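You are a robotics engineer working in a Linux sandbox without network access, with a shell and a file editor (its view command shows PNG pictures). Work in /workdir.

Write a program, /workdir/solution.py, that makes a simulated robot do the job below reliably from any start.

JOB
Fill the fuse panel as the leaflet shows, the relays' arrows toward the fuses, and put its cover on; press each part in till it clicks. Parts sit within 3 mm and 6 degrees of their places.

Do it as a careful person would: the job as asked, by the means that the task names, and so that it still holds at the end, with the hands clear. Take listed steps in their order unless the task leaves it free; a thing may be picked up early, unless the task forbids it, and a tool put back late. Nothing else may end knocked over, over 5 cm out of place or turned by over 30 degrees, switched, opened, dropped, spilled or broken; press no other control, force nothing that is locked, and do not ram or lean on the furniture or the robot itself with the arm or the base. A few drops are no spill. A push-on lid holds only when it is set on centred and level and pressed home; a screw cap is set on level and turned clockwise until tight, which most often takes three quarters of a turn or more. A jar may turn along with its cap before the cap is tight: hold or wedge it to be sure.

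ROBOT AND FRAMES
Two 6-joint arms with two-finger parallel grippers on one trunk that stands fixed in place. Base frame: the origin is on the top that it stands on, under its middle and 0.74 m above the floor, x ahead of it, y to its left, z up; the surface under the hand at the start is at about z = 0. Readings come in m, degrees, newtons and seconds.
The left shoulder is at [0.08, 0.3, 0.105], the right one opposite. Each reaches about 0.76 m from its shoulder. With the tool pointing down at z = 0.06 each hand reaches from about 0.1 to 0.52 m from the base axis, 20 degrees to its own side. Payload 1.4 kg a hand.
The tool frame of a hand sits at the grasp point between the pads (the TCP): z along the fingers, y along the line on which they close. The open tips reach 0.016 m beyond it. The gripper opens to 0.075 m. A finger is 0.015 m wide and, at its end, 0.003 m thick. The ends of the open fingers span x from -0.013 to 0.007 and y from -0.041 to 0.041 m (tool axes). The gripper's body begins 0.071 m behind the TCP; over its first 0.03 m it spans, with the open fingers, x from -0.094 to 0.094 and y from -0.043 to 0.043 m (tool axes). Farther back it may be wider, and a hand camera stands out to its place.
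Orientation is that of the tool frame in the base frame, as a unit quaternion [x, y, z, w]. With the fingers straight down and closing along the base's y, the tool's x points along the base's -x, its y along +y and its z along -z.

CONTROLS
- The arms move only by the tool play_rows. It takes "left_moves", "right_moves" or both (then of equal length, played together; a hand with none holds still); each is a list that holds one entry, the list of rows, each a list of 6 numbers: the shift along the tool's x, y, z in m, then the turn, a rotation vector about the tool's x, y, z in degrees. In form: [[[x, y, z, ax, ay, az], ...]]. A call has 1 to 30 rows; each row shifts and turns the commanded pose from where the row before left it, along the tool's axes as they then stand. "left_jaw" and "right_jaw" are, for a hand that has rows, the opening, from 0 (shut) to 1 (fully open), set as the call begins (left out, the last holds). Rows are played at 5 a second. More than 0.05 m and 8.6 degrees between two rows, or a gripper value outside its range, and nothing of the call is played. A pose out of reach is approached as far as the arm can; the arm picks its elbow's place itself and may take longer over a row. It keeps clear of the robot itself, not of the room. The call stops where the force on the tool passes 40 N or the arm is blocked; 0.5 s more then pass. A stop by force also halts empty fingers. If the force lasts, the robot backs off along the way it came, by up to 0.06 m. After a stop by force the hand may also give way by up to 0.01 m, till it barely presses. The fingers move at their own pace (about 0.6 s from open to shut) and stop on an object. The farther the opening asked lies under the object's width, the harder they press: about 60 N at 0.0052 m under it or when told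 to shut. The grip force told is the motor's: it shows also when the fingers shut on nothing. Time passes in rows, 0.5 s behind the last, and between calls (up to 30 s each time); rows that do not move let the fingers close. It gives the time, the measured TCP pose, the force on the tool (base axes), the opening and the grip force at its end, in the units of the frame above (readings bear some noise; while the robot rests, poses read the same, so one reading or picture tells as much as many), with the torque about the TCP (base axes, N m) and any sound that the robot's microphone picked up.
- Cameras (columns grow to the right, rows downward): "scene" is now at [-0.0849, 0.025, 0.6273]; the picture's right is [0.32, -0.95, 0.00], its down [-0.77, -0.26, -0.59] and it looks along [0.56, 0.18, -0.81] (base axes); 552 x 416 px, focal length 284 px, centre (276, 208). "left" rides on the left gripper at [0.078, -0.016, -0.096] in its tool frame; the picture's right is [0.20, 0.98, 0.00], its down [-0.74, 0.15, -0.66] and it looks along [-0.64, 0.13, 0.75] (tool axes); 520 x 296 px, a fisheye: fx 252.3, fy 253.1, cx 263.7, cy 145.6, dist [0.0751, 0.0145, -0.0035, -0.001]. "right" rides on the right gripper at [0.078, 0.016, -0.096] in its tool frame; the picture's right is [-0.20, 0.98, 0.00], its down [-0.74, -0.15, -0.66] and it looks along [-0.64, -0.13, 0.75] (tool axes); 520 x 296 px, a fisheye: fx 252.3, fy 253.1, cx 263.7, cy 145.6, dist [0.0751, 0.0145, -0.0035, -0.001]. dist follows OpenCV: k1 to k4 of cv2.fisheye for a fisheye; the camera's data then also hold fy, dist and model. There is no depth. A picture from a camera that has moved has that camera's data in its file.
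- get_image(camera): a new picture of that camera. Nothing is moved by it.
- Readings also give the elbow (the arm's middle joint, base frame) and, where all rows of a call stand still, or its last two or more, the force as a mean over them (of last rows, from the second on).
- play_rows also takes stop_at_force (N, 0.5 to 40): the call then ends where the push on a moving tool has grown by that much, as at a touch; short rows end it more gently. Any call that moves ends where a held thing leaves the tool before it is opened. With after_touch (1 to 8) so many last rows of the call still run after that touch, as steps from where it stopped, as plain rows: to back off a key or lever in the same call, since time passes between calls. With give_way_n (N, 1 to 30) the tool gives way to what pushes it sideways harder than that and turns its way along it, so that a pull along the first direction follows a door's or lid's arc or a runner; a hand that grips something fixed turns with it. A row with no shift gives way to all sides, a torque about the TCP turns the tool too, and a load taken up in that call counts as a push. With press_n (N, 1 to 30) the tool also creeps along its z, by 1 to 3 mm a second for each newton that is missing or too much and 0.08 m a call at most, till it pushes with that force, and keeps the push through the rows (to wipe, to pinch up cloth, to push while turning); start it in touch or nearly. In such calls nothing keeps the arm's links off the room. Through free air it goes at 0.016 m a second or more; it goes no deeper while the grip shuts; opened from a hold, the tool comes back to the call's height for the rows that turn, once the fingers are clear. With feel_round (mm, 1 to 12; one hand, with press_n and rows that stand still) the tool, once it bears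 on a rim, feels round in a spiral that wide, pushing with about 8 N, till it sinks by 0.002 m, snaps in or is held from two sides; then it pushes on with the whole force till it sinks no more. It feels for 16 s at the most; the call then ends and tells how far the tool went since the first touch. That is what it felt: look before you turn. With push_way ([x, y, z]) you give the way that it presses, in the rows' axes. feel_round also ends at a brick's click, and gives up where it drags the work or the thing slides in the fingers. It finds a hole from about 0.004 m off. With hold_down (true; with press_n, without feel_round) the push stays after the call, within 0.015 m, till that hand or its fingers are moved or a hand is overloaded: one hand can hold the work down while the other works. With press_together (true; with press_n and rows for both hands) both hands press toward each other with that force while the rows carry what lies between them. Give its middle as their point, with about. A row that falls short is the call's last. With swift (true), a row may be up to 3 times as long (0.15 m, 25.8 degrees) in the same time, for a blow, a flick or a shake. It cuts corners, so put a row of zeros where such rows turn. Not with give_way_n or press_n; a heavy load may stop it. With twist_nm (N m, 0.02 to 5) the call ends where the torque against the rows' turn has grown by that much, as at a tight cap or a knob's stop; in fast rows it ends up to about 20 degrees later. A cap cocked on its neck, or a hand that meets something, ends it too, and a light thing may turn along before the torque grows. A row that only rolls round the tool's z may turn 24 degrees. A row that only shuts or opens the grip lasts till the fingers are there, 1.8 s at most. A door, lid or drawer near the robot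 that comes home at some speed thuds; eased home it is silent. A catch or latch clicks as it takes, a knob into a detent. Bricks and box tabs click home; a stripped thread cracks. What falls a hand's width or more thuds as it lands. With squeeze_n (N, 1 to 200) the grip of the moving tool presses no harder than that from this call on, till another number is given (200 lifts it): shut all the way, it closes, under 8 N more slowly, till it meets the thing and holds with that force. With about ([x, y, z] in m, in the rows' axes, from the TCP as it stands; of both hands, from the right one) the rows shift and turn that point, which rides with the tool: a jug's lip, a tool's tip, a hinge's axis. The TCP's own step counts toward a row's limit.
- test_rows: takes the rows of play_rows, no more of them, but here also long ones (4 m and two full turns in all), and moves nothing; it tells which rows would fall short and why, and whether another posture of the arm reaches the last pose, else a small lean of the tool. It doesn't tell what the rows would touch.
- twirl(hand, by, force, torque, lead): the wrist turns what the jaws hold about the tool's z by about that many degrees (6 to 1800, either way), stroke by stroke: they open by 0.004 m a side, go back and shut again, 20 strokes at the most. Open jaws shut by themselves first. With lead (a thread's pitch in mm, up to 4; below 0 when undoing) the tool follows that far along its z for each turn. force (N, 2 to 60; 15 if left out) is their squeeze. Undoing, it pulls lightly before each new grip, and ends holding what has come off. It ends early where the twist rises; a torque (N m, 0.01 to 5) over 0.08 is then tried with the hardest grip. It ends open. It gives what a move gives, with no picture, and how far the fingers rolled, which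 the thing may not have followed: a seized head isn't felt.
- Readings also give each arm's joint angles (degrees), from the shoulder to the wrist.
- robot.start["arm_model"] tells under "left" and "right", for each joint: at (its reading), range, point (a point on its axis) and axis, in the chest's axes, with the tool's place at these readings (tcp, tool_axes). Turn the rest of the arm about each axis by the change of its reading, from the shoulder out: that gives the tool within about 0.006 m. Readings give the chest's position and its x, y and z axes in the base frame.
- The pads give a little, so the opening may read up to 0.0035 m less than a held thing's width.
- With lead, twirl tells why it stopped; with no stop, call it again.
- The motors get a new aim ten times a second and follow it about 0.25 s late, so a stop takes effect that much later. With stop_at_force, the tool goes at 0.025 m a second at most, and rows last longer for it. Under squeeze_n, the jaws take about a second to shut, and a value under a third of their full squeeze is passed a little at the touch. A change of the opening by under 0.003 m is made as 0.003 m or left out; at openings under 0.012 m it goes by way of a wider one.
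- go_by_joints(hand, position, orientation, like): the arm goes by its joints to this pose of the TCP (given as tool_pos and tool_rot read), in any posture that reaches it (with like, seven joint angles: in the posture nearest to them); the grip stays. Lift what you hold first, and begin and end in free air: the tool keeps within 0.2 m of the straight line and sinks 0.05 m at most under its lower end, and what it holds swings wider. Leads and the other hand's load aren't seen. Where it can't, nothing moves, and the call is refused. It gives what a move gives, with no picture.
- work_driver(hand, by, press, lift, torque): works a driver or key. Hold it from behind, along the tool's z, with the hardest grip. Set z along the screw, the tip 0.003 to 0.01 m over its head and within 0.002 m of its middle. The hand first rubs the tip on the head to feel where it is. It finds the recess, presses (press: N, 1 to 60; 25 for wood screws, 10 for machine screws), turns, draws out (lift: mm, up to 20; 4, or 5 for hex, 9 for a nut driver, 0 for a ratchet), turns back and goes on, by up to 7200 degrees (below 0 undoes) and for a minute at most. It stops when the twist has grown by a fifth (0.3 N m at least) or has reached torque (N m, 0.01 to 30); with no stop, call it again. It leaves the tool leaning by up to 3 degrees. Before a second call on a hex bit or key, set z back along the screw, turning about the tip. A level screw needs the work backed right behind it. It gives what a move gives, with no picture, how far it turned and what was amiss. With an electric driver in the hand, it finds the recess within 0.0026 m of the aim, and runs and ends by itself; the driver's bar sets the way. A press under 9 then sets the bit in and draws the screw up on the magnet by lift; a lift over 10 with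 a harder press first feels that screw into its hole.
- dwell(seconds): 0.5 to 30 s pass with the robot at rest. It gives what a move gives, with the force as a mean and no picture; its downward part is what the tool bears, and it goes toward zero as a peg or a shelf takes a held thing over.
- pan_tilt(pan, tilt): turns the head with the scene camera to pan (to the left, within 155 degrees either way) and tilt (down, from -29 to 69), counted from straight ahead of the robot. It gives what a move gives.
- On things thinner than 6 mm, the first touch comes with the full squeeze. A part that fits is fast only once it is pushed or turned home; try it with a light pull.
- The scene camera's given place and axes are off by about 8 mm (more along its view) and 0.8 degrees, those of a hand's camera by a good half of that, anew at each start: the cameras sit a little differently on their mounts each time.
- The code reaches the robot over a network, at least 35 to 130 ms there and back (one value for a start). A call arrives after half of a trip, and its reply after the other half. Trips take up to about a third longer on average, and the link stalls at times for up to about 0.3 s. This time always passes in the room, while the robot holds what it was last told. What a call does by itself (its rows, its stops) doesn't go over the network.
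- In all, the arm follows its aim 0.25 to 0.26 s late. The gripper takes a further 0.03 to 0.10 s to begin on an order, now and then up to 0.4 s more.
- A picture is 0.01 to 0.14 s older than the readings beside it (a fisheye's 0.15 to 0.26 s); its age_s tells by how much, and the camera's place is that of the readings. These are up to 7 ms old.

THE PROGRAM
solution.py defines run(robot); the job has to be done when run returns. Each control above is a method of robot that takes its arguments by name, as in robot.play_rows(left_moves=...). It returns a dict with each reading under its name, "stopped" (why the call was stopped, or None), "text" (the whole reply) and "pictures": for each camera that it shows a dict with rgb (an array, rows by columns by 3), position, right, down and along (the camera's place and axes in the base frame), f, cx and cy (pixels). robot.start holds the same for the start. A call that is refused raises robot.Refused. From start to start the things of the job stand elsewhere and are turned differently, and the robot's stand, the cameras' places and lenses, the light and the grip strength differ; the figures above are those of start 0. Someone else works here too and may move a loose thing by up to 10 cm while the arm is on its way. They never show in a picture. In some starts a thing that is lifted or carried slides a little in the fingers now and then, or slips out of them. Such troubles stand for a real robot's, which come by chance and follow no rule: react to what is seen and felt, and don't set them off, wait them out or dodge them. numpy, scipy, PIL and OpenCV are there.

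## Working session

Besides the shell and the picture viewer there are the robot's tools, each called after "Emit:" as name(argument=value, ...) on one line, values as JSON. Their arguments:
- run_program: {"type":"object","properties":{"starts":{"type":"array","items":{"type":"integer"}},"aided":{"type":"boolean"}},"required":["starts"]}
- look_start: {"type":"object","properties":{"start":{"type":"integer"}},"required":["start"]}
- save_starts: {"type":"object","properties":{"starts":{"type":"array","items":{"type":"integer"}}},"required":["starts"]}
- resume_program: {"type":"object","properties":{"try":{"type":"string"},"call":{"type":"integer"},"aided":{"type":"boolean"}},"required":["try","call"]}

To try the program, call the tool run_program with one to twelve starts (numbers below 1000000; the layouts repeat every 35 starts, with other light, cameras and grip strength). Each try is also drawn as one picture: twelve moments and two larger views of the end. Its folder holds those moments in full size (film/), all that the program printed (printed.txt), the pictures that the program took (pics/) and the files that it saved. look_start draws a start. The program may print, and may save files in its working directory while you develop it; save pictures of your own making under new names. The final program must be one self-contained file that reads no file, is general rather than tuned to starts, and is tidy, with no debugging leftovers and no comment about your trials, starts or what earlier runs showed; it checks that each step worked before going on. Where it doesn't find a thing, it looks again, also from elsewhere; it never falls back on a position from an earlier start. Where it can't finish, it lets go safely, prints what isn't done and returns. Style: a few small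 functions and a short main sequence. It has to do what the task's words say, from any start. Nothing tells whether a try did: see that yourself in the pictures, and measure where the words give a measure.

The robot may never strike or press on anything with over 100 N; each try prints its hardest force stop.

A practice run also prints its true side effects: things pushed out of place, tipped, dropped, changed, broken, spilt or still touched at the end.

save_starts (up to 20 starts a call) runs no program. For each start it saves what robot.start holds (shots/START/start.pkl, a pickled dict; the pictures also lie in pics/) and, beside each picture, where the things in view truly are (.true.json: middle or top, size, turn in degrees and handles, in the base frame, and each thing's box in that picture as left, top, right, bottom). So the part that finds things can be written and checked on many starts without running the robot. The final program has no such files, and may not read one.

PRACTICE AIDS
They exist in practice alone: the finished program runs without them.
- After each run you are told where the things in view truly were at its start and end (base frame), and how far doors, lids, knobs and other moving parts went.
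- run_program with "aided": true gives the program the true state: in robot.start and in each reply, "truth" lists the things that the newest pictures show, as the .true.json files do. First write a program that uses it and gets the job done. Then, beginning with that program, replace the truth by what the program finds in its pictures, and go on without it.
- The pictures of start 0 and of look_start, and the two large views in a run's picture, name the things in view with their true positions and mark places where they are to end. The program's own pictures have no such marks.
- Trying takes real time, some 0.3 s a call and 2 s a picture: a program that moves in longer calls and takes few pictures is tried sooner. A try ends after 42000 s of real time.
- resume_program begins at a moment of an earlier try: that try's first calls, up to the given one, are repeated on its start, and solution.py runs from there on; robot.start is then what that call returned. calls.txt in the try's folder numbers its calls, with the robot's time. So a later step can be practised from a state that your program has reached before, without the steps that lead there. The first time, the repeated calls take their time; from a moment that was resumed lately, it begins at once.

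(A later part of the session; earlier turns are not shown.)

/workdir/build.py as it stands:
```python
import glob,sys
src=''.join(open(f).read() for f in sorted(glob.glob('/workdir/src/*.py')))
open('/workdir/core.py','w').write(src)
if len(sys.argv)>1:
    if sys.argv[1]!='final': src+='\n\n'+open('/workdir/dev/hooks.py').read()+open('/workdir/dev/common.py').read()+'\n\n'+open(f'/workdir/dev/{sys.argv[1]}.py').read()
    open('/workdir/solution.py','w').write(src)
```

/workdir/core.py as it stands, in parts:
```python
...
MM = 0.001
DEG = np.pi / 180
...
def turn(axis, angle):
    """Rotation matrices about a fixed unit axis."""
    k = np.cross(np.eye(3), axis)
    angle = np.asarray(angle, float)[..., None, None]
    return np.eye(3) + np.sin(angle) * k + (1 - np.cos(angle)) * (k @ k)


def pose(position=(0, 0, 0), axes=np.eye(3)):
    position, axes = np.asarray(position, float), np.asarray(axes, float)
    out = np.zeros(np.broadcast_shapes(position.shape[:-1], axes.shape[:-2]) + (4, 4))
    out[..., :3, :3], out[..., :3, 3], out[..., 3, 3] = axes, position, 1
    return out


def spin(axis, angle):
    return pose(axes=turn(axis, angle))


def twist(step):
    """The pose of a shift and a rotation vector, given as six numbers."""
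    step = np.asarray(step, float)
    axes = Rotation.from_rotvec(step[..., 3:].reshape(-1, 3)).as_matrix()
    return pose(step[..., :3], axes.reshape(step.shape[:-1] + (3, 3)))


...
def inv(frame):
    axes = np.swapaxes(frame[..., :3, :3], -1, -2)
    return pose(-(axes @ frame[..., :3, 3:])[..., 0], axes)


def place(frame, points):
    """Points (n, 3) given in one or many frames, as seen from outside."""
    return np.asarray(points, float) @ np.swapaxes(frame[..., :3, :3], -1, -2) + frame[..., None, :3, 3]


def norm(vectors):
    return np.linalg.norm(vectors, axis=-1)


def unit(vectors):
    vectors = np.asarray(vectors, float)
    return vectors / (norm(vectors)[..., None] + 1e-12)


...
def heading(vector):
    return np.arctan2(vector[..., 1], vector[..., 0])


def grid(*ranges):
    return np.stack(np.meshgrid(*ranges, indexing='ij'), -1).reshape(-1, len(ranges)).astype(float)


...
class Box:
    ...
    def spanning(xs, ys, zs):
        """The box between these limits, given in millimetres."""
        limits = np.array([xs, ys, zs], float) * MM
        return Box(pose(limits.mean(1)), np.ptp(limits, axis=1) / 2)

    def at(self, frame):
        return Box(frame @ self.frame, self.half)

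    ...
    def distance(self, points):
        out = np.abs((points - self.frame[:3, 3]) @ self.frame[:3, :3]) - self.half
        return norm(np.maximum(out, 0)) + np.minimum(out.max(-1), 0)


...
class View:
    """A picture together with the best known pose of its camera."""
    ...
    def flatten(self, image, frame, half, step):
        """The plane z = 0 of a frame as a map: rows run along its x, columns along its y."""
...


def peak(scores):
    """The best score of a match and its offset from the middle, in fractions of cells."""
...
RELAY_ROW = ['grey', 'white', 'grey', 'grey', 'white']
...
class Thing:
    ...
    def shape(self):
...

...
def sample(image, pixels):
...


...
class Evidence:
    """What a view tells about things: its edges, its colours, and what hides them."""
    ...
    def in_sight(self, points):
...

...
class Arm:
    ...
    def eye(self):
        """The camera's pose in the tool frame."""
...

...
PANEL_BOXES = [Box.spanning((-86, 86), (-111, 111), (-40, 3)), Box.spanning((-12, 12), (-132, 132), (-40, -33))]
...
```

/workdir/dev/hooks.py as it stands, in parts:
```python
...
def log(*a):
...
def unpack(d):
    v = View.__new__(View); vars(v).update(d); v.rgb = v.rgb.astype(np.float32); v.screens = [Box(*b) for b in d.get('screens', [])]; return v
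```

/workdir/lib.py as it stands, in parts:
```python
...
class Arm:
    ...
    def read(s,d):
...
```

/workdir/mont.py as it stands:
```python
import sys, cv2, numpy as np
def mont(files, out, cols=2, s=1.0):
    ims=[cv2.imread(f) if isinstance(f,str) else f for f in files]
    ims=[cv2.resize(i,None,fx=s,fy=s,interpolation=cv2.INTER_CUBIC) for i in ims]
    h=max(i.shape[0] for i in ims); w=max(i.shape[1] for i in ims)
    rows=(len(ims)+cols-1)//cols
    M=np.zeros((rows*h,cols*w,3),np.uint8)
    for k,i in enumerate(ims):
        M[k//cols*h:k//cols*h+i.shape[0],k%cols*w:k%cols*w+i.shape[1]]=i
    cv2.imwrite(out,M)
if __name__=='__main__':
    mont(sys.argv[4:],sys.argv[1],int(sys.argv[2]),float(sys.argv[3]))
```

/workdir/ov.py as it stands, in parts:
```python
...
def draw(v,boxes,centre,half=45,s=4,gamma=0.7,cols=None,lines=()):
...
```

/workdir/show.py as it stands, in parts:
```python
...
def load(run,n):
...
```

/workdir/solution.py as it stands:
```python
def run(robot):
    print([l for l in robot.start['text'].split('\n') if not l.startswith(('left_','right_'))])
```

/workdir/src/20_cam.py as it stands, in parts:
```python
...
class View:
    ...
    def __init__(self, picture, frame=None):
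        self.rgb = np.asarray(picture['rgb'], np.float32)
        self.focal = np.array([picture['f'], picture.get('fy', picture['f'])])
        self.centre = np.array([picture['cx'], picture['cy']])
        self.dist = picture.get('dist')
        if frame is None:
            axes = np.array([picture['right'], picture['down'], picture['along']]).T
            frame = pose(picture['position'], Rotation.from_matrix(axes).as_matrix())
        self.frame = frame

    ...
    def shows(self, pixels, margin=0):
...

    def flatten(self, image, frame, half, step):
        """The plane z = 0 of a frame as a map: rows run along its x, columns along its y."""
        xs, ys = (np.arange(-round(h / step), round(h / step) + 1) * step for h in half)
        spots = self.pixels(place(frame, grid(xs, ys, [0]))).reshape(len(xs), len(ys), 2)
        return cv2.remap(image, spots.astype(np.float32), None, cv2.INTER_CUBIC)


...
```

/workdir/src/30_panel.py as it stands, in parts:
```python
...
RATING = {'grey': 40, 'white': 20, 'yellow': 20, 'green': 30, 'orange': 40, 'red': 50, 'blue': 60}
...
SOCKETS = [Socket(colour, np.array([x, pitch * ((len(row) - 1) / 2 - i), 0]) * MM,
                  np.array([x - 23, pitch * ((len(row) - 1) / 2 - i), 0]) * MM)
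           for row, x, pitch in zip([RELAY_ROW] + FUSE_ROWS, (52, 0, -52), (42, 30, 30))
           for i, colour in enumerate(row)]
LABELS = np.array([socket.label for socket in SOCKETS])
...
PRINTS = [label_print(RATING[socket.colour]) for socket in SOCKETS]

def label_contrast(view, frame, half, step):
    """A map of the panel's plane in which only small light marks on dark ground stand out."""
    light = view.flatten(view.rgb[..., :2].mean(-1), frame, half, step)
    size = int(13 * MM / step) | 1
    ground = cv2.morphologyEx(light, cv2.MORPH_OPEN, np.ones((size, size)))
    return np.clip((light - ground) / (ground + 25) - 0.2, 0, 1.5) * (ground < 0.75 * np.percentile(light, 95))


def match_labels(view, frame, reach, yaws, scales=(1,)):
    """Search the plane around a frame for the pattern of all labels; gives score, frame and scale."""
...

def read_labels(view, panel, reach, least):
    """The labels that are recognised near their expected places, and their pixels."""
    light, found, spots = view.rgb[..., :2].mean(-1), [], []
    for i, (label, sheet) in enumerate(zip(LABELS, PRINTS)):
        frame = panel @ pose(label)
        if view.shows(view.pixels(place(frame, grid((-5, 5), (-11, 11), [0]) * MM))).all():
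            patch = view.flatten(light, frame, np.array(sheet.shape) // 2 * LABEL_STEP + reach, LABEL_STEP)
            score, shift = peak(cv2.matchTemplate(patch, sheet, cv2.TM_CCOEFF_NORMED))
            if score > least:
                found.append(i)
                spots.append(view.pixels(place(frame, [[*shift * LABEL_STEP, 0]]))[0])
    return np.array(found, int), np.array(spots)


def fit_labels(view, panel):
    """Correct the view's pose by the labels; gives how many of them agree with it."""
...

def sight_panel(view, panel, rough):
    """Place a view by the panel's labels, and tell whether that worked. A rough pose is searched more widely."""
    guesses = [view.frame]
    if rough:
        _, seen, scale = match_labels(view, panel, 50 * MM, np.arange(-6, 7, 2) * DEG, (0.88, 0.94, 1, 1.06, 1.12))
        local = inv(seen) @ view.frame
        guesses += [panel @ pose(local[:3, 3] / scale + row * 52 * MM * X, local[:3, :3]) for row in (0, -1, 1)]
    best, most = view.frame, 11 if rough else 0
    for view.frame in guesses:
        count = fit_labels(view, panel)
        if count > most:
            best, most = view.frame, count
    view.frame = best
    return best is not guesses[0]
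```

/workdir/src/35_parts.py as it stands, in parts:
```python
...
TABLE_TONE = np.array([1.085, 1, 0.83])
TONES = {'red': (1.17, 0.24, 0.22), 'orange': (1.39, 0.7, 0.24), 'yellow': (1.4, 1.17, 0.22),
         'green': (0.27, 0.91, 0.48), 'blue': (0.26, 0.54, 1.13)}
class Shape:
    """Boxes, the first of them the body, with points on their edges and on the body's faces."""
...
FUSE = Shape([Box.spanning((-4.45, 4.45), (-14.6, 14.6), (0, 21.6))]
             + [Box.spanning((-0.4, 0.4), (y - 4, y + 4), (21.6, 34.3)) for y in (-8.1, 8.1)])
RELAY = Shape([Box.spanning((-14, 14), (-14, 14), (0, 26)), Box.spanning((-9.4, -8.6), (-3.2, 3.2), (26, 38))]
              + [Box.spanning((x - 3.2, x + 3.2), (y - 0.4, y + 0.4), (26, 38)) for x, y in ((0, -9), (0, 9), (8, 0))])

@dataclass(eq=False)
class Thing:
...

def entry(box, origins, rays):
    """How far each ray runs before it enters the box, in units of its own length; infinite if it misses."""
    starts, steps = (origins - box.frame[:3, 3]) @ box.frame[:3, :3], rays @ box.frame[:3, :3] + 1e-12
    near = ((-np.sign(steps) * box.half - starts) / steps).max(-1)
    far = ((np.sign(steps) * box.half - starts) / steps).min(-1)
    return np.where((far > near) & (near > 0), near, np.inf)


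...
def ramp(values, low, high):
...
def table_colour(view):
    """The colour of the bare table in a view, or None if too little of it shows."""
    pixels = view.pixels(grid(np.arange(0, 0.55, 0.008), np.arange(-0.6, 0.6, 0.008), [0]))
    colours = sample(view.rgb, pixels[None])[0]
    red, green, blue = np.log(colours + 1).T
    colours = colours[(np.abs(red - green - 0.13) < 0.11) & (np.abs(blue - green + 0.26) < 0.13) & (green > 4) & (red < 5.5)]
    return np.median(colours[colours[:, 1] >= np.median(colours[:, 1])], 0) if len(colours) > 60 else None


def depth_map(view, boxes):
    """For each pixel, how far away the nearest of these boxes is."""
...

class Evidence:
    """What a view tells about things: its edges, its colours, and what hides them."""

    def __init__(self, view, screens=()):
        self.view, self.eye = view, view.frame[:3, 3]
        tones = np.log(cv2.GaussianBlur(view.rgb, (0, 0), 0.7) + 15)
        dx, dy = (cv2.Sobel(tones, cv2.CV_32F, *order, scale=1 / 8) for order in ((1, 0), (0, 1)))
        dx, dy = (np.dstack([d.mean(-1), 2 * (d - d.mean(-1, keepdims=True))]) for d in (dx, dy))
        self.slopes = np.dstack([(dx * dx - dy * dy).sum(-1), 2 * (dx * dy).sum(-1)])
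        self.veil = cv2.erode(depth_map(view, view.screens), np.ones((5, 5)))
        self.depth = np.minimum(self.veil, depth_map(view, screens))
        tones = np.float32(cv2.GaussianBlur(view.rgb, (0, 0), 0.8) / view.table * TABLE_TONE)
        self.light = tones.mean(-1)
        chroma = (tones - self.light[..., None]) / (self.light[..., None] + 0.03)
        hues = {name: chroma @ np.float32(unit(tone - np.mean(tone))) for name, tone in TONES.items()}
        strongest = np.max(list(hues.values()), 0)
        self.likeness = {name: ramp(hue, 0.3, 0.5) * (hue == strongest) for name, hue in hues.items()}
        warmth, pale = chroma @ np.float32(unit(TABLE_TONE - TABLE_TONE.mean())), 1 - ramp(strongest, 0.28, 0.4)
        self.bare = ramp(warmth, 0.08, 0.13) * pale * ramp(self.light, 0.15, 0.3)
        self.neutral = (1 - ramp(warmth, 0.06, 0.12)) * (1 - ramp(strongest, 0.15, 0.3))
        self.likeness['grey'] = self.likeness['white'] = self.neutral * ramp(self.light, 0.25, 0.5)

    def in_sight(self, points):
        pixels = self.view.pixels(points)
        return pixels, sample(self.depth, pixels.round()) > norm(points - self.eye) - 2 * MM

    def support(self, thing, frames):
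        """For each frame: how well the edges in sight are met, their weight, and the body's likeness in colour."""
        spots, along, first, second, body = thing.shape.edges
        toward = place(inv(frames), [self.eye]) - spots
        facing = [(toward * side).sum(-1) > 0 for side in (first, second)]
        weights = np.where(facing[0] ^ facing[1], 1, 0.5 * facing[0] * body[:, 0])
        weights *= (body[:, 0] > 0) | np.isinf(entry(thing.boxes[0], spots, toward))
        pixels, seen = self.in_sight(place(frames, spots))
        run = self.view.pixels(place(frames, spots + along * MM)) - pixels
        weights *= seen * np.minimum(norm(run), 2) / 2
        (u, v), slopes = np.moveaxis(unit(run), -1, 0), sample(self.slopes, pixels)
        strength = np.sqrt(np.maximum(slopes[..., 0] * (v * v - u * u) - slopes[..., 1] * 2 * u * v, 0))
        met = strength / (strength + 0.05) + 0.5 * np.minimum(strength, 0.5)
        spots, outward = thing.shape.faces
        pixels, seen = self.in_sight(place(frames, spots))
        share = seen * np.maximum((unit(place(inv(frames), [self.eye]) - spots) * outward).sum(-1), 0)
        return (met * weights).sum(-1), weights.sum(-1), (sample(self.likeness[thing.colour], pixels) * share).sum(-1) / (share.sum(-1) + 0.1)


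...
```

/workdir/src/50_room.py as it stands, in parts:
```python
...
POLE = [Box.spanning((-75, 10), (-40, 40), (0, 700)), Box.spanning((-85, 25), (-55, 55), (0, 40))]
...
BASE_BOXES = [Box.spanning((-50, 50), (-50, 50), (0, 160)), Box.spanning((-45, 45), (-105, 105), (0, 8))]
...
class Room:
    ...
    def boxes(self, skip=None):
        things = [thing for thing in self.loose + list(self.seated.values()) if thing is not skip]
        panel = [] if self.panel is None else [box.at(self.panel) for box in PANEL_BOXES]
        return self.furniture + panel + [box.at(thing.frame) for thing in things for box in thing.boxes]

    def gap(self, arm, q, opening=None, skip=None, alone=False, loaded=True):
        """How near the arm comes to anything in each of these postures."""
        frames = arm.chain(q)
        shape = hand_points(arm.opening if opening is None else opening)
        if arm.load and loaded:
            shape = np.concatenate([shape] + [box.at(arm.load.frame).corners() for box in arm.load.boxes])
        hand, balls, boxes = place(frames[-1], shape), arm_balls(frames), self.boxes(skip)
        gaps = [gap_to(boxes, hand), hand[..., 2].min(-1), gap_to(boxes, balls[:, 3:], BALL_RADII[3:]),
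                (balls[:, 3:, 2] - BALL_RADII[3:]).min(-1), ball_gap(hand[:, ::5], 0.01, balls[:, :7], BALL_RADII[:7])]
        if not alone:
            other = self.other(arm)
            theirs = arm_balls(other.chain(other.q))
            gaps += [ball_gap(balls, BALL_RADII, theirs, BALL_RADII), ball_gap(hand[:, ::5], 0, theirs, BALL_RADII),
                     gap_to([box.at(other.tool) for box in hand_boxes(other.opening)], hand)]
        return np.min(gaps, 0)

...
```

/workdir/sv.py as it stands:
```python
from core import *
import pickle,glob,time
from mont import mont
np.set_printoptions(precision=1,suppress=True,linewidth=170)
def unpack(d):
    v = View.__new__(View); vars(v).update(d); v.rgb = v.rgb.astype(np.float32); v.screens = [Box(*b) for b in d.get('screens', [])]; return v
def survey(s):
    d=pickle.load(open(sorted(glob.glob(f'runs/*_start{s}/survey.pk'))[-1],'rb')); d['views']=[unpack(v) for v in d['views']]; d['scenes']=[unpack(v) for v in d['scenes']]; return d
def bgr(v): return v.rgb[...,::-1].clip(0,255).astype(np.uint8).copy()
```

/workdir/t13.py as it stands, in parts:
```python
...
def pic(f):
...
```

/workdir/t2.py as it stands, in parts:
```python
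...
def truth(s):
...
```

```bash
cd /workdir && python3 - <<'E'
p='/workdir/src/30_panel.py'; s=open(p).read()
a=s.index("def label_contrast"); b=s.index("def read_labels")
s=s[:a]+'''def match_labels(view, frame, reach, scales=(1,)):
    """Search the plane around a frame for the pattern of all labels; gives score, frame and scale."""
    half, cells = np.add(reach, 140), 2 * np.array(reach) + 1
    light = view.flatten(view.rgb[..., :2].mean(-1), frame, half * MM, MM)
    light += np.float32(3) * np.sin(np.arange(light.shape[1], dtype=np.float32) * 2)
    votes = {}
    for socket, sheet in zip(SOCKETS, PRINTS):
        if RATING[socket.colour] not in votes:
            sheet = cv2.GaussianBlur(np.pad(sheet, 4), (0, 0), 3)[::4, ::4].copy()
            scores = np.pad(cv2.matchTemplate(light, sheet, cv2.TM_CCOEFF_NORMED), (np.array([sheet.shape] * 2).T - 1) // 2)
            votes[RATING[socket.colour]] = cv2.blur(cv2.dilate(np.maximum(scores - 0.3, 0), np.ones((5, 5))), (3, 3))
    best = (-1, frame, 1)
    for yaw, scale in itertools.product(np.arange(-12, 13, 1.5) * DEG, scales):
        corners = np.round(scale * LABELS @ turn(Z, -yaw) / MM).astype(int)[:, :2] + 140
        total = sum(votes[RATING[socket.colour]][i:i + cells[0], j:j + cells[1]] for socket, (i, j) in zip(SOCKETS, corners))
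        score, shift = peak(total)
        if score > best[0]:
            best = (score, frame @ pose([*shift * MM, 0], turn(Z, yaw)), scale)
    return best


'''+s[b:]
a=s.index("def sight_panel")
s=s[:a]+'''def sight_panel(view, panel, rough):
    """Place a view by the panel's labels, and tell whether that worked. A rough pose is searched more widely."""
    guesses = [view.frame]
    if rough:
        _, seen, scale = match_labels(view, panel, (60, 60), np.arange(0.82, 1.19, 0.04))
        local = inv(seen) @ view.frame
        guesses += [panel @ pose(local[:3, 3] / scale + row * 52 * MM * X, local[:3, :3]) for row in (0, -1, 1)]
    best, most = view.frame, 8 if rough else 0
    for view.frame in guesses:
        count = fit_labels(view, panel)
        if count > most:
            best, most = view.frame, count
    view.frame = best
    return best is not guesses[0]
'''
open(p,'w').write(s)
E
python3 build.py; cat > t14.py <<'E'
from t13 import *
t=time.time(); o=[]
for s in (0,3,7,9,12,17,19,20,23,27,31,32):
    f=sorted(glob.glob(f'runs/023_start{s}/pics/*_scene.png'))[1]; v=View(pic(f))
    sc,P,_=match_labels(v,pose([.33,0,.04]),(160,320)); r=[]
    for h in ('left','right'):
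      for f in sorted(glob.glob(f'runs/023_start{s}/pics/*_{h}.png'))[1:(19 if s==23 and h=='right' else 8)]:
        v=View(pic(f)); ok=sight_panel(v,P,True); r.append(fit_labels(v,P) if ok else 0)
    print(s,round(float(sc),1),P[:2,3]*1000,round(heading(P[:3,0])/DEG),r)
print(time.time()-t)
E
python3 t14.py
```

```text
0 10.0 [326.5 198.5] -2 [0, 14, 11, 10, 10, 12, 11, 11, 13, 11, 13, 11, 11, 13]
3 10.0 [331.5 -12.6] 0 [10, 11, 10, 13, 13, 10, 11, 10, 14, 11, 14, 12, 11, 13]
7 9.6 [ 344.5 -201.1] 0 [10, 14, 11, 14, 14, 12, 13, 11, 13, 14, 12, 13, 0, 13]
9 9.3 [ 332.4 -193.3] 0 [12, 15, 11, 10, 13, 12, 15, 12, 14, 13, 14, 13, 10, 16]
12 9.8 [321.1 197.5] 0 [9, 12, 12, 13, 11, 11, 12, 10, 15, 13, 14, 12, 11, 12]
17 10.0 [329.5 183.5] 0 [9, 13, 9, 10, 9, 10, 9, 13, 14, 12, 15, 0, 12, 12]
19 10.1 [ 275.5 -129.5] 0 [10, 14, 13, 13, 11, 10, 10, 9, 10, 13, 10, 11, 16, 16]
20 10.0 [329.6  98.2] 0 [10, 14, 10, 11, 13, 16, 11, 10, 15, 12, 14, 10, 13, 10]
23 9.5 [ 328.1 -208.1] 0 [12, 14, 10, 12, 12, 12, 15, 9, 12, 12, 10, 10, 10, 13, 13, 11, 11, 14, 11, 10, 9, 9, 9, 10, 10]
27 9.1 [232.  -14.3] 0 [12, 15, 10, 13, 12, 14, 12, 12, 12, 11, 13, 13, 15, 14]
31 10.0 [ 347.9 -152.5] 0 [11, 13, 15, 11, 0, 12, 13, 10, 12, 13, 11, 12, 13, 15]
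32 9.7 [331.   -3.5] 0 [10, 12, 12, 10, 14, 11, 13, 12, 13, 11, 15, 15, 14, 12]
73.00023746490479
```

```bash
cd /workdir && cat > t15.py <<'E'
from sv import *
import sys
def mos(d,z,xs,ys,layer=None):
    P=d['panel']; pts=place(P,grid(xs,ys,[z-0.04])).reshape(len(xs),len(ys),3); best=np.zeros(pts.shape[:2]); out=np.zeros(pts.shape,np.uint8); bare=np.zeros(pts.shape[:2])
    for v in d['views']:
        e=Evidence(v,[PANEL_BOXES[0].at(P)] if z<0.04 else []); px,seen=e.in_sight(pts); r=e.eye-pts; w=seen*unit(r)[...,2]**3/norm(r)
        m=w>best; best[m]=w[m]; out[m]=(sample(v.rgb,px)/v.table*[150,140,116]).clip(0,255)[m]; bare=np.maximum(bare,seen*(unit(r)[...,2]>0.5)*sample(e.bare,px))
    return out[::-1,::-1,::-1].copy(),np.uint8(bare*255)[::-1,::-1].copy()
if __name__=='__main__':
  ims=[]
  for s in map(int,sys.argv[1:]):
    d=survey(s); a,b=mos(d,0.018,np.arange(-0.3,0.36,0.002),np.arange(-0.58,0.58,0.002)); _,b=mos(d,0,np.arange(-0.3,0.36,0.002),np.arange(-0.58,0.58,0.002)); ims+=[a,cv2.cvtColor(b,cv2.COLOR_GRAY2BGR)]
  mont(ims,'v/a.png',2,1)
E
rm -f v/a.png; time python3 t15.py 0 7 27
```

```text
real	0m15.055s
user	0m15.768s
sys	0m0.396s
```

View /workdir/v/a.png

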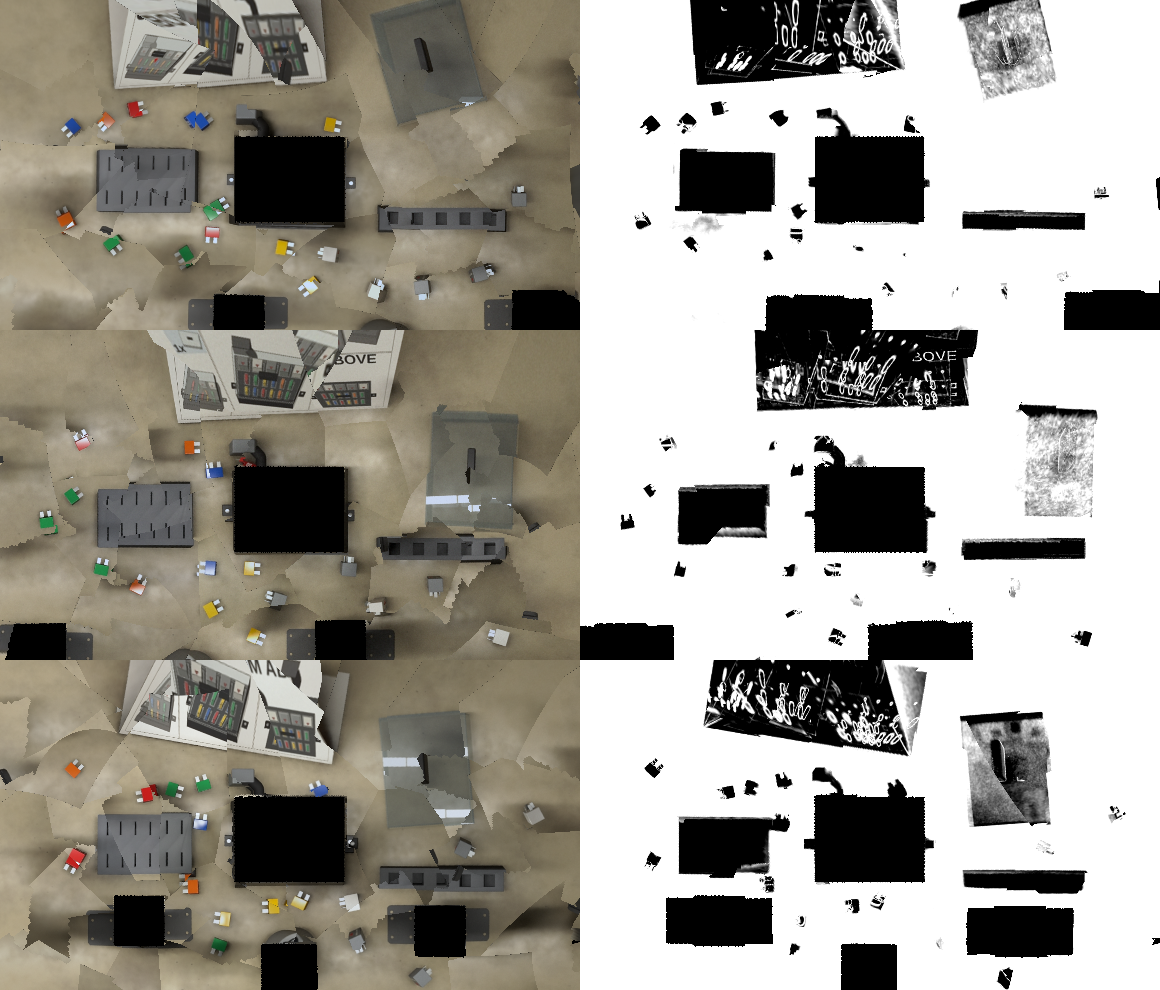

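```bash
cd /workdir && cat > t16.py <<'E'
from sv import *
ims=[]
for s in (3,27,7,17,20):
    d=survey(s)
    for t,v in d['close']:
        if 'cover' in t['name'] and len(ims)<2 and s==3 or 'cover' not in t['name'] and s in (7,17,20) and t['centre'][0]>0.4:
            v=unpack(v); print(s,t['name'],t['centre'],t['size'],t['yaw'],t.get('handles'))
            ims.append(bgr(v))
mont(ims[:2]+ims[2:10:2],'v/a.png',2,1.15)
E
rm -f v/a.png; python3 t16.py | uniq
```

```text
Traceback (most recent call last):
  File "/workdir/t16.py", line 9, in <module>
    mont(ims[:2]+ims[2:10:2],'v/a.png',2,1.15)
    ~~~~^^^^^^^^^^^^^^^^^^^^^^^^^^^^^^^^^^^^^^
  File "/workdir/mont.py", line 5, in mont
    h=max(i.shape[0] for i in ims); w=max(i.shape[1] for i in ims)
ValueError: max() iterable argument is empty
```

View /workdir/v/a.png

```text
The path /workdir/v/a.png does not exist. Please provide a valid path.
```

```bash
cd /workdir && cat > t16.py <<'E'
from sv import *
from t2 import truth
from ov import draw
def best(d,p,n):
    o=[]
    for v in d['views']:
        e=Evidence(v); px,seen=e.in_sight(p+grid((-.02,.02),(-.02,.02),[0]))
        if seen.all(): o.append((norm(e.eye-p),v))
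    return [v for _,v in sorted(o,key=lambda a:a[0])[:n]]
if __name__=='__main__':
  ims=[]
  for s in (3,27):
    d=survey(s); c=[t for t in truth(s) if 'cover' in t['name']][0]; print(c); p=np.array(c['centre'])+[0,0,0.03]
    ims+=[draw(v,[],p,100,2,0.8) for v in best(d,p,3)[:3 if s==3 else 0]]
  for s in (0,7,20):
    d=survey(s); p=place(d['panel'],[[.11,.09,-.02]])[0]
    ims+=[draw(v,[],p,50,4,0.6) for v in best(d,p,2)]
  mont(ims,'v/a.png',3,0.9)
E
rm -f v/a.png; python3 t16.py | uniq
```

```text
Traceback (most recent call last):
  File "/workdir/t16.py", line 13, in <module>
    d=survey(s); c=[t for t in truth(s) if 'cover' in t['name']][0]; print(c); p=np.array(c['centre'])+[0,0,0.03]
                   ~~~~~~~~~~~~~~~~~~~~~~~~~~~~~~~~~~~~~~~~~~~~~^^^
IndexError: list index out of range
```

View /workdir/v/a.png

```text
The path /workdir/v/a.png does not exist. Please provide a valid path.
```

```bash
cd /workdir && python3 - <<'E'
from t2 import truth
print([(s,[(t['centre'],t['yaw']) for t in truth(s) if 'cover' in t['name']][:1]) for s in range(35) if any('cover' in t['name'] for t in truth(s))][:4])
print([t for s in range(35) for t in truth(s) if 'cover' in t['name']][0])
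print([t for s in range(35) for t in truth(s) if 'leaflet' in t['name']][:1])
E
sed -i 's/  for s in (3,27):/  for s in (27,):/; s/c=\[t for t in truth(s) if .cover. in t\[.name.\]\]\[0\]; print(c); p=np.array(c\[.centre.\])+\[0,0,0.03\]/p=place(d["panel"],[[.14,-.275,.02]])[0]/; s/\[:3 if s==3 else 0\]//' t16.py; python3 t16.py
```

```text
[(26, [([0.541, -0.329, 0.028], -123.0)])]
{'name': 'clear cover', 'centre': [0.541, -0.329, 0.028], 'size': [0.221, 0.171, 0.056], 'yaw': -123.0, 'tilt': 0, 'foot_top_z': [0.0, 0.057], 'box': [-54, 118, -47, 163]}
[]
```

View /workdir/v/a.png

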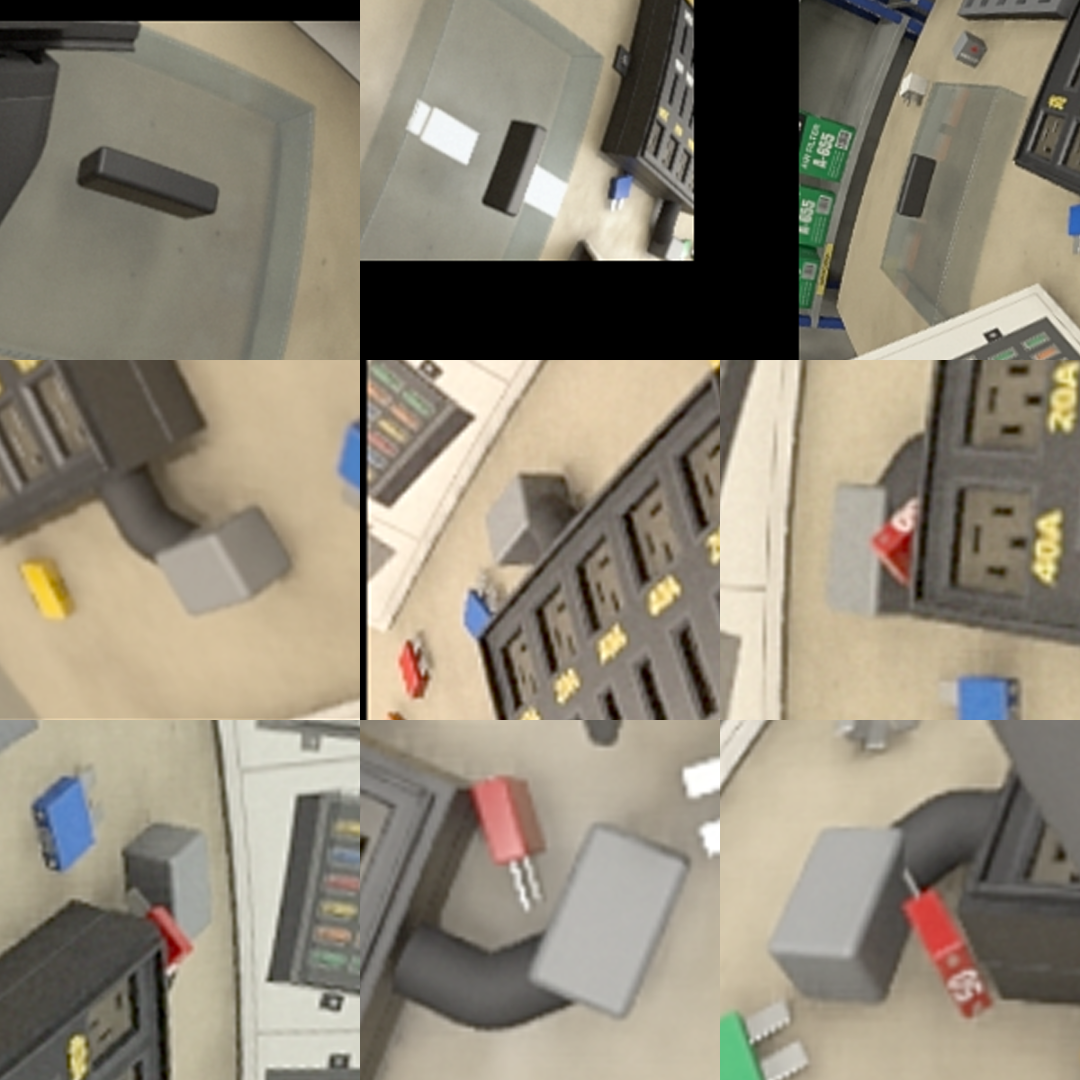

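```bash
cd /workdir && python3 - <<'E'
p='/workdir/src/35_parts.py'; s=open(p).read()
a=s.index("@dataclass(eq=False)"); b=s.index("def entry")
s=s[:a]+'''COVER = Shape([Box.spanning((-85.5, 85.5), (-110.5, 110.5), (18, 56)), Box.spanning((-6, 6), (-25, 25), (0, 18))])
SHAPES = {**dict.fromkeys(TONES, FUSE), **dict.fromkeys(RELAY_ROW, RELAY), 'cover': COVER,
          'fuse tray': Shape([Box.spanning((-58, 58), (-92, 92), (0, 18))]),
          'relay tray': Shape([Box.spanning((-22, 22), (-124, 124), (0, 18))])}
HEAD_UP = spin(Y, np.pi)


@dataclass(eq=False)
class Thing:
    kind: str
    frame: np.ndarray

    @property
    def shape(self):
        return SHAPES[self.kind]

    @property
    def boxes(self):
        return [box.at(self.frame) for box in self.shape.boxes]

    @property
    def middle(self):
        return self.boxes[0].frame[:3, 3]


'''+s[b:]
a=s.index("class Evidence")
s=s[:a]+'''class Evidence:
    """What a view tells about things: its edges, its colours, and what hides them."""

    def __init__(self, view, screens=()):
        self.view, self.eye = view, view.frame[:3, 3]
        tones = np.log(cv2.GaussianBlur(np.float32(view.rgb), (0, 0), 0.7) + 15)
        dx, dy = (cv2.Sobel(tones, cv2.CV_32F, *order, scale=1 / 8) for order in ((1, 0), (0, 1)))
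        dx, dy = (np.dstack([d.mean(-1), 2 * (d - d.mean(-1, keepdims=True))]) for d in (dx, dy))
        self.slopes = np.dstack([(dx * dx - dy * dy).sum(-1), 2 * (dx * dy).sum(-1)])
        self.depth = cv2.erode(depth_map(view, view.screens), np.ones((5, 5)))
        self.hide(screens)
        tones = cv2.GaussianBlur(np.float32(view.rgb / view.table * TABLE_TONE), (0, 0), 0.8)
        light = tones.mean(-1)
        chroma = (tones - light[..., None]) / (np.minimum(light, 1)[..., None] + 0.03)
        hues = {name: unit(tone - np.mean(tone)) for name, tone in {**TONES, 'table': TABLE_TONE}.items()}
        shares = {name: chroma @ np.float32(hue) for name, hue in hues.items()}
        warmth, strongest = shares.pop('table') / np.maximum(light, 1), np.max(list(shares.values()), 0)
        maps = {name: ramp(share - max(hues[name] @ TABLE_TONE, 0), 0.11, 0.26) * (share == strongest) for name, share in shares.items()}
        plain = (1 - ramp(warmth, 0.08, 0.14)) * (1 - sum(maps.values()))
        maps.update(plain=plain, pale=plain * ramp(light, 0.3, 0.5), bright=plain * ramp(light, 0.55, 0.75), light=light / 2)
        self.maps = {name: np.uint8(255 * values.clip(0, 1)) for name, values in maps.items()}
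        self.maps.update(dict.fromkeys(RELAY_ROW, self.maps['pale']))

    def hide(self, screens):
        self.depth = np.minimum(self.depth, depth_map(self.view, screens))

    def read(self, name, pixels):
        return sample(self.maps.get(name, self.maps['plain']), pixels) / np.float32(255)

    def in_sight(self, points):
        pixels = self.view.pixels(points)
        return pixels, sample(self.depth, pixels.round()) > norm(points - self.eye) - 2 * MM

    def support(self, thing, frames):
        """For each frame: how well the edges and colours in sight are met, and how much of the thing shows."""
        spots, along, first, second, body = thing.shape.edges
        eyes, body = place(inv(frames), [self.eye]), body[:, 0] > 0
        facing = [((eyes - spots) * side).sum(-1) > 0 for side in (first, second)]
        outline = facing[0] ^ facing[1]
        weights = np.where(outline, 1, 0.5 * facing[0] * body)
        weights[:, ~body] *= np.isinf(entry(thing.shape.boxes[0], spots[~body], eyes - spots[~body]))
        pixels, seen = self.in_sight(place(frames, spots))
        run = self.view.pixels(place(frames, spots + along * MM)) - pixels
        weights *= seen * np.minimum(norm(run), 2) / 2
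        (u, v), slopes = np.moveaxis(unit(run), -1, 0), sample(self.slopes, pixels)
        strength = np.sqrt(np.maximum(slopes[..., 0] * (v * v - u * u) - slopes[..., 1] * 2 * u * v, 0))
        met = strength / (strength + 0.05) + 0.5 * np.minimum(strength, 0.5)
        outward = np.where(facing[0], 2.5, -2.5)[..., None] * np.stack([-v, u], -1) * (np.cross(first, second) * along).sum(-1)[:, None]
        inside, outside = (self.read(thing.kind, pixels + side * outward) for side in (-1, 1))
        met += 0.4 * np.where(body, outline * (inside - outside), outline * (self.read('plain', pixels) - 0.5))
        spots, outward = thing.shape.faces
        pixels, seen = self.in_sight(place(frames, spots))
        share = seen * np.maximum((unit(eyes - spots) * outward).sum(-1), 0)
        likeness = (self.read(thing.kind, pixels) * share).sum(-1) / (share.sum(-1) + 0.1)
        return ((met + 0.3 * (likeness[:, None] - 0.5)) * weights).sum(-1), weights.sum(-1)


def agreement(evidence, thing, frames):
    """How well the thing in each of these frames explains the views."""
    met, weight = np.sum([one.support(thing, frames) for one in evidence], 0)
    return met - 0.5 * weight


def likeness(evidence, thing):
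    """About 1 where the thing is plainly seen in its frame, and under a half where it is not."""
    met, weight = np.sum([one.support(thing, thing.frame[None]) for one in evidence], 0)
    return met[0] / (weight[0] + 2)


def refine(evidence, thing, frame, spread, axes=np.eye(3), rounds=12, count=120):
    """The best frame near the given one, and its score. The spread is in mm and degrees, along and about the axes."""
    random, middle = np.random.default_rng(0), pose(thing.shape.boxes[0].frame[:3, 3], frame[:3, :3].T @ axes)
    free, spread = np.flatnonzero(spread), np.repeat([MM, DEG], 3) * spread
    mean, cloud = np.zeros(len(free)), np.eye(len(free))
    for _ in range(rounds):
        draws = mean + random.normal(0, 1, (count, len(free))) @ np.linalg.cholesky(cloud).T
        steps = np.zeros((count, 6))
        steps[:, free] = draws * spread[free]
        frames = frame @ middle @ twist(steps) @ inv(middle)
        scores = agreement(evidence, thing, frames) - 0.25 * (draws ** 2).sum(1)
        elite = draws[np.argsort(-scores)[:count // 10]]
        cloud = 0.25 * cloud + 0.75 * (elite - mean).T @ (elite - mean) / len(elite) + 1e-6 * np.eye(len(free))
        mean = elite.mean(0)
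    return frames[scores.argmax()], scores.max()
'''
open(p,'w').write(s)
p='/workdir/src/20_cam.py'; s=open(p).read()
s=s.replace("np.asarray(picture['rgb'], np.float32)","np.asarray(picture['rgb'], np.uint8)")
s=s.replace("return cv2.remap(image, spots","return cv2.remap(np.float32(image), spots")
open(p,'w').write(s)
p='/workdir/src/35_parts.py'; s=open(p).read()
s=s.replace("colours = sample(view.rgb, pixels[None])[0]","colours = np.float32(sample(view.rgb, pixels[None])[0])")
open(p,'w').write(s)
p='/workdir/src/50_room.py'; s=open(p).read()
s=s.replace("[box.at(thing.frame) for thing in things for box in thing.boxes]","[box for thing in things for box in thing.boxes]")
s=s.replace("[box.at(arm.load.frame).corners() for box in arm.load.boxes]","[box.corners() for box in arm.load.boxes]")
open(p,'w').write(s)
for p in ('sv.py','dev/hooks.py'):
    s=open(p).read().replace("v.rgb = v.rgb.astype(np.float32); ",""); open(p,'w').write(s)
E
cat > src/60_survey.py <<'E'


# ---------------------------------------------------------------- finding things

CELL = 2.5 * MM
CELLS = grid(np.arange(-48, 280) * CELL, np.arange(-310, 311) * CELL, [0]).reshape(328, 621, 3)


def overlay(evidence, points, names):
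    """Maps of the table: for each name the mean over the views that show a point, and last their weight."""
    sums = np.zeros((len(names) + 1,) + points.shape[:-1], np.float32)
    for one in evidence:
        rough = one.view.shows(one.view.pixels(points[::8, ::8]), -20) & (norm(points[::8, ::8] - one.eye) < 0.45)
        if rough.any():
            area = tuple(slice(max(8 * index.min() - 8, 0), 8 * index.max() + 8) for index in np.nonzero(rough))
            pixels, seen = one.in_sight(points[area])
            weight = seen * (0.04 * (one.eye[2] - points[area][..., 2]).clip(0) / norm(one.eye - points[area]) ** 3) ** 2
            sums[(slice(None),) + area] += [weight * one.read(name, pixels) for name in names] + [weight]
    return [*(sums[:-1] / (sums[-1] + 1e-5)), sums[-1]]


def match_outline(chart, half, yaws):
    """Where on a map a rectangle stands out most from its surroundings; gives its frame and how clearly."""
    offsets = grid(*[np.arange(-1, 1.01, 1 / 48) * 96 * CELL] * 2, [0])
    best = (np.eye(4), -1)
    for yaw in yaws:
        away = Box(spin(Z, yaw), np.append(half[:2], 1)).distance(offsets).reshape(97, 97)
        inside, ring = (away < 0) & (away > -0.04), (away > 0) & (away < 0.02)
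        scores = cv2.filter2D(np.float32(chart[::2, ::2]), -1, inside / inside.sum() - ring / ring.sum())
        if scores.max() > best[1]:
            best = (pose(CELLS[::2, ::2].reshape(-1, 3)[scores.argmax()], turn(Z, yaw)), scores.max())
    return best


def nearest_views(evidence, point, count):
    """The views that show a point best."""
    worth = [one.in_sight(point + grid((-0.01, 0.01), (-0.01, 0.01), [0])[None])[1].mean()
             * (one.eye - point)[2] / norm(one.eye - point) ** 3 for one in evidence]
    return [evidence[i] for i in np.argsort(worth)[::-1][:count] if worth[i] > 0]


def find_furniture(panel, evidence, known):
    plain, weight = overlay(evidence, CELLS + 5 * MM * Z, ['plain'])
    chart = np.where(weight > 1e-3, plain, 0.5)
    found = []

    def blank(box):
        chart[Box(box.frame, box.half + [0, 0, 0.1]).distance(CELLS) < 8 * MM] = 0

    for box in known:
        blank(box)
    foot, clear = match_outline(chart * (place(inv(panel), CELLS)[..., 0] > 0.13), np.array([0.04, 0.19]), np.arange(-20, 21, 2) * DEG)
    found.append((foot, clear))
    blank(Box.spanning((-40, 400), (-230, 230), (0, 1)).at(foot))
    for kind in ('cover', 'fuse tray', 'relay tray'):
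        shape = SHAPES[kind]
        frame, clear = match_outline(chart, shape.half, np.arange(-90, 90, 4) * DEG)
        thing = Thing(kind, frame @ pose(shape.length * Z) @ HEAD_UP)
        thing.frame = refine(nearest_views(evidence, thing.middle, 6), thing, thing.frame, (6, 6, 0, 0, 0, 3))[0]
        blank(thing.boxes[0])
        found.append((thing, clear))
    return found
E
python3 build.py; cat > t17.py <<'E'
from sv import *
from ov import draw
out={}
for s in (0,3,7,9,12,17,19,20,27,31,32):
    d=survey(s); P=d['panel']; t=time.time(); ev=[Evidence(v,[PANEL_BOXES[0].at(P)]) for v in d['views']]; t1=time.time()
    known=[PANEL_BOXES[0].at(P)]+POLE+[b.at(pose([.06,y,0])) for b in BASE_BOXES for y in (.3,-.3)]
    f=find_furniture(P,ev,known); o=[]
    for th,c in f:
        F=th.frame@HEAD_UP if isinstance(th,Thing) else th; L=inv(P)@F; o+=[L[:2,3]*1000,round(heading(L[:3,0])/DEG,1),round(float(c),2)]
        if isinstance(th,Thing): o+=[round(likeness(nearest_views(ev,th.middle,6),th),2)]
    print(s,*o,'t',round(t1-t,1),round(time.time()-t1,1)); out[s]=[(th.kind,th.frame) for th,_ in f[1:]]
pickle.dump(out,open('furn.pk','wb'))
E
python3 t17.py
```

```text
0 [235.4 164. ] 3.1 0.43 [-13.8 284.5] 0.4 0.54 0.28 [-456.8  117.5] -1.4 0.57 0.52 [ -78.5 -303.5] -0.5 0.69 0.77 t 1.4 1.9
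3 [ 173. -775.] 0.1 0.48 [303.5 234.5] -90.6 0.49 0.54 [ -9.5 293.9] -0.5 0.72 0.92 [ -76.9 -305.4] -0.2 0.81 0.93 t 1.6 2.1
7 [230.7  43.2] 2.8 0.4 [  79.6 -364.7] -93.4 0.46 0.48 [-10. 288.] 0.6 0.75 0.76 [ -78.2 -308.4] -0.2 0.77 1.01 t 1.4 2.2
9 [164.6 800.7] -1.8 0.47 [-32.7 310.2] -0.5 0.45 0.26 [-463.4 -242.9] -0.2 0.56 0.53 [ -75.9 -309.7] 0.7 0.77 0.81 t 1.3 2.1
12 [237.7 129.1] -4.4 0.49 [ 13.  293.1] 9.2 0.47 0.25 [-470.4  173.3] -0.2 0.53 0.55 [ -80.1 -304.8] -0.7 0.73 0.73 t 1.5 2.1
17 [252.1 170. ] 1.8 0.49 [ 141.7 -242.4] -40.5 0.63 0.59 [ -8.1 296.3] 0.4 0.7 0.94 [ -78.1 -306.3] -1.1 0.72 0.95 t 1.4 2.3
19 [173.4 798.2] -2.1 0.5 [311.8 235.9] -4.8 0.49 0.55 [ -7.5 292.6] 1.2 0.67 0.79 [ -78.9 -305.4] 0.2 0.79 0.95 t 1.4 2.2
20 [248.1  72.4] -4.5 0.4 [ 122.5 -290.9] 83.1 0.64 0.57 [349.8 675.7] -90.5 0.75 0.54 [-421.6   84. ] -0.4 0.74 0.65 t 1.5 2.0
27 [ 173.5 -775.3] -0.1 0.5 [ 138.3 -276.4] -86.6 0.63 0.5 [-11.2 291.8] 0.3 0.68 0.74 [ -80.9 -307.6] -0.8 0.82 0.91 t 1.7 2.1
31 [225.4 232.1] 4.3 0.4 [ 188.4 -359.6] 29.2 0.6 0.54 [ -7.4 295.6] 1.2 0.77 0.77 [ -77.5 -303.7] 0.2 0.8 0.92 t 1.5 2.1
32 [245.6 159.6] -0.1 0.43 [ 134.4 -361.2] -48.9 0.63 0.6 [ -9.6 289.7] 0.1 0.7 0.93 [ -79.3 -305.9] -0.4 0.8 1.02 t 1.4 2.1
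```

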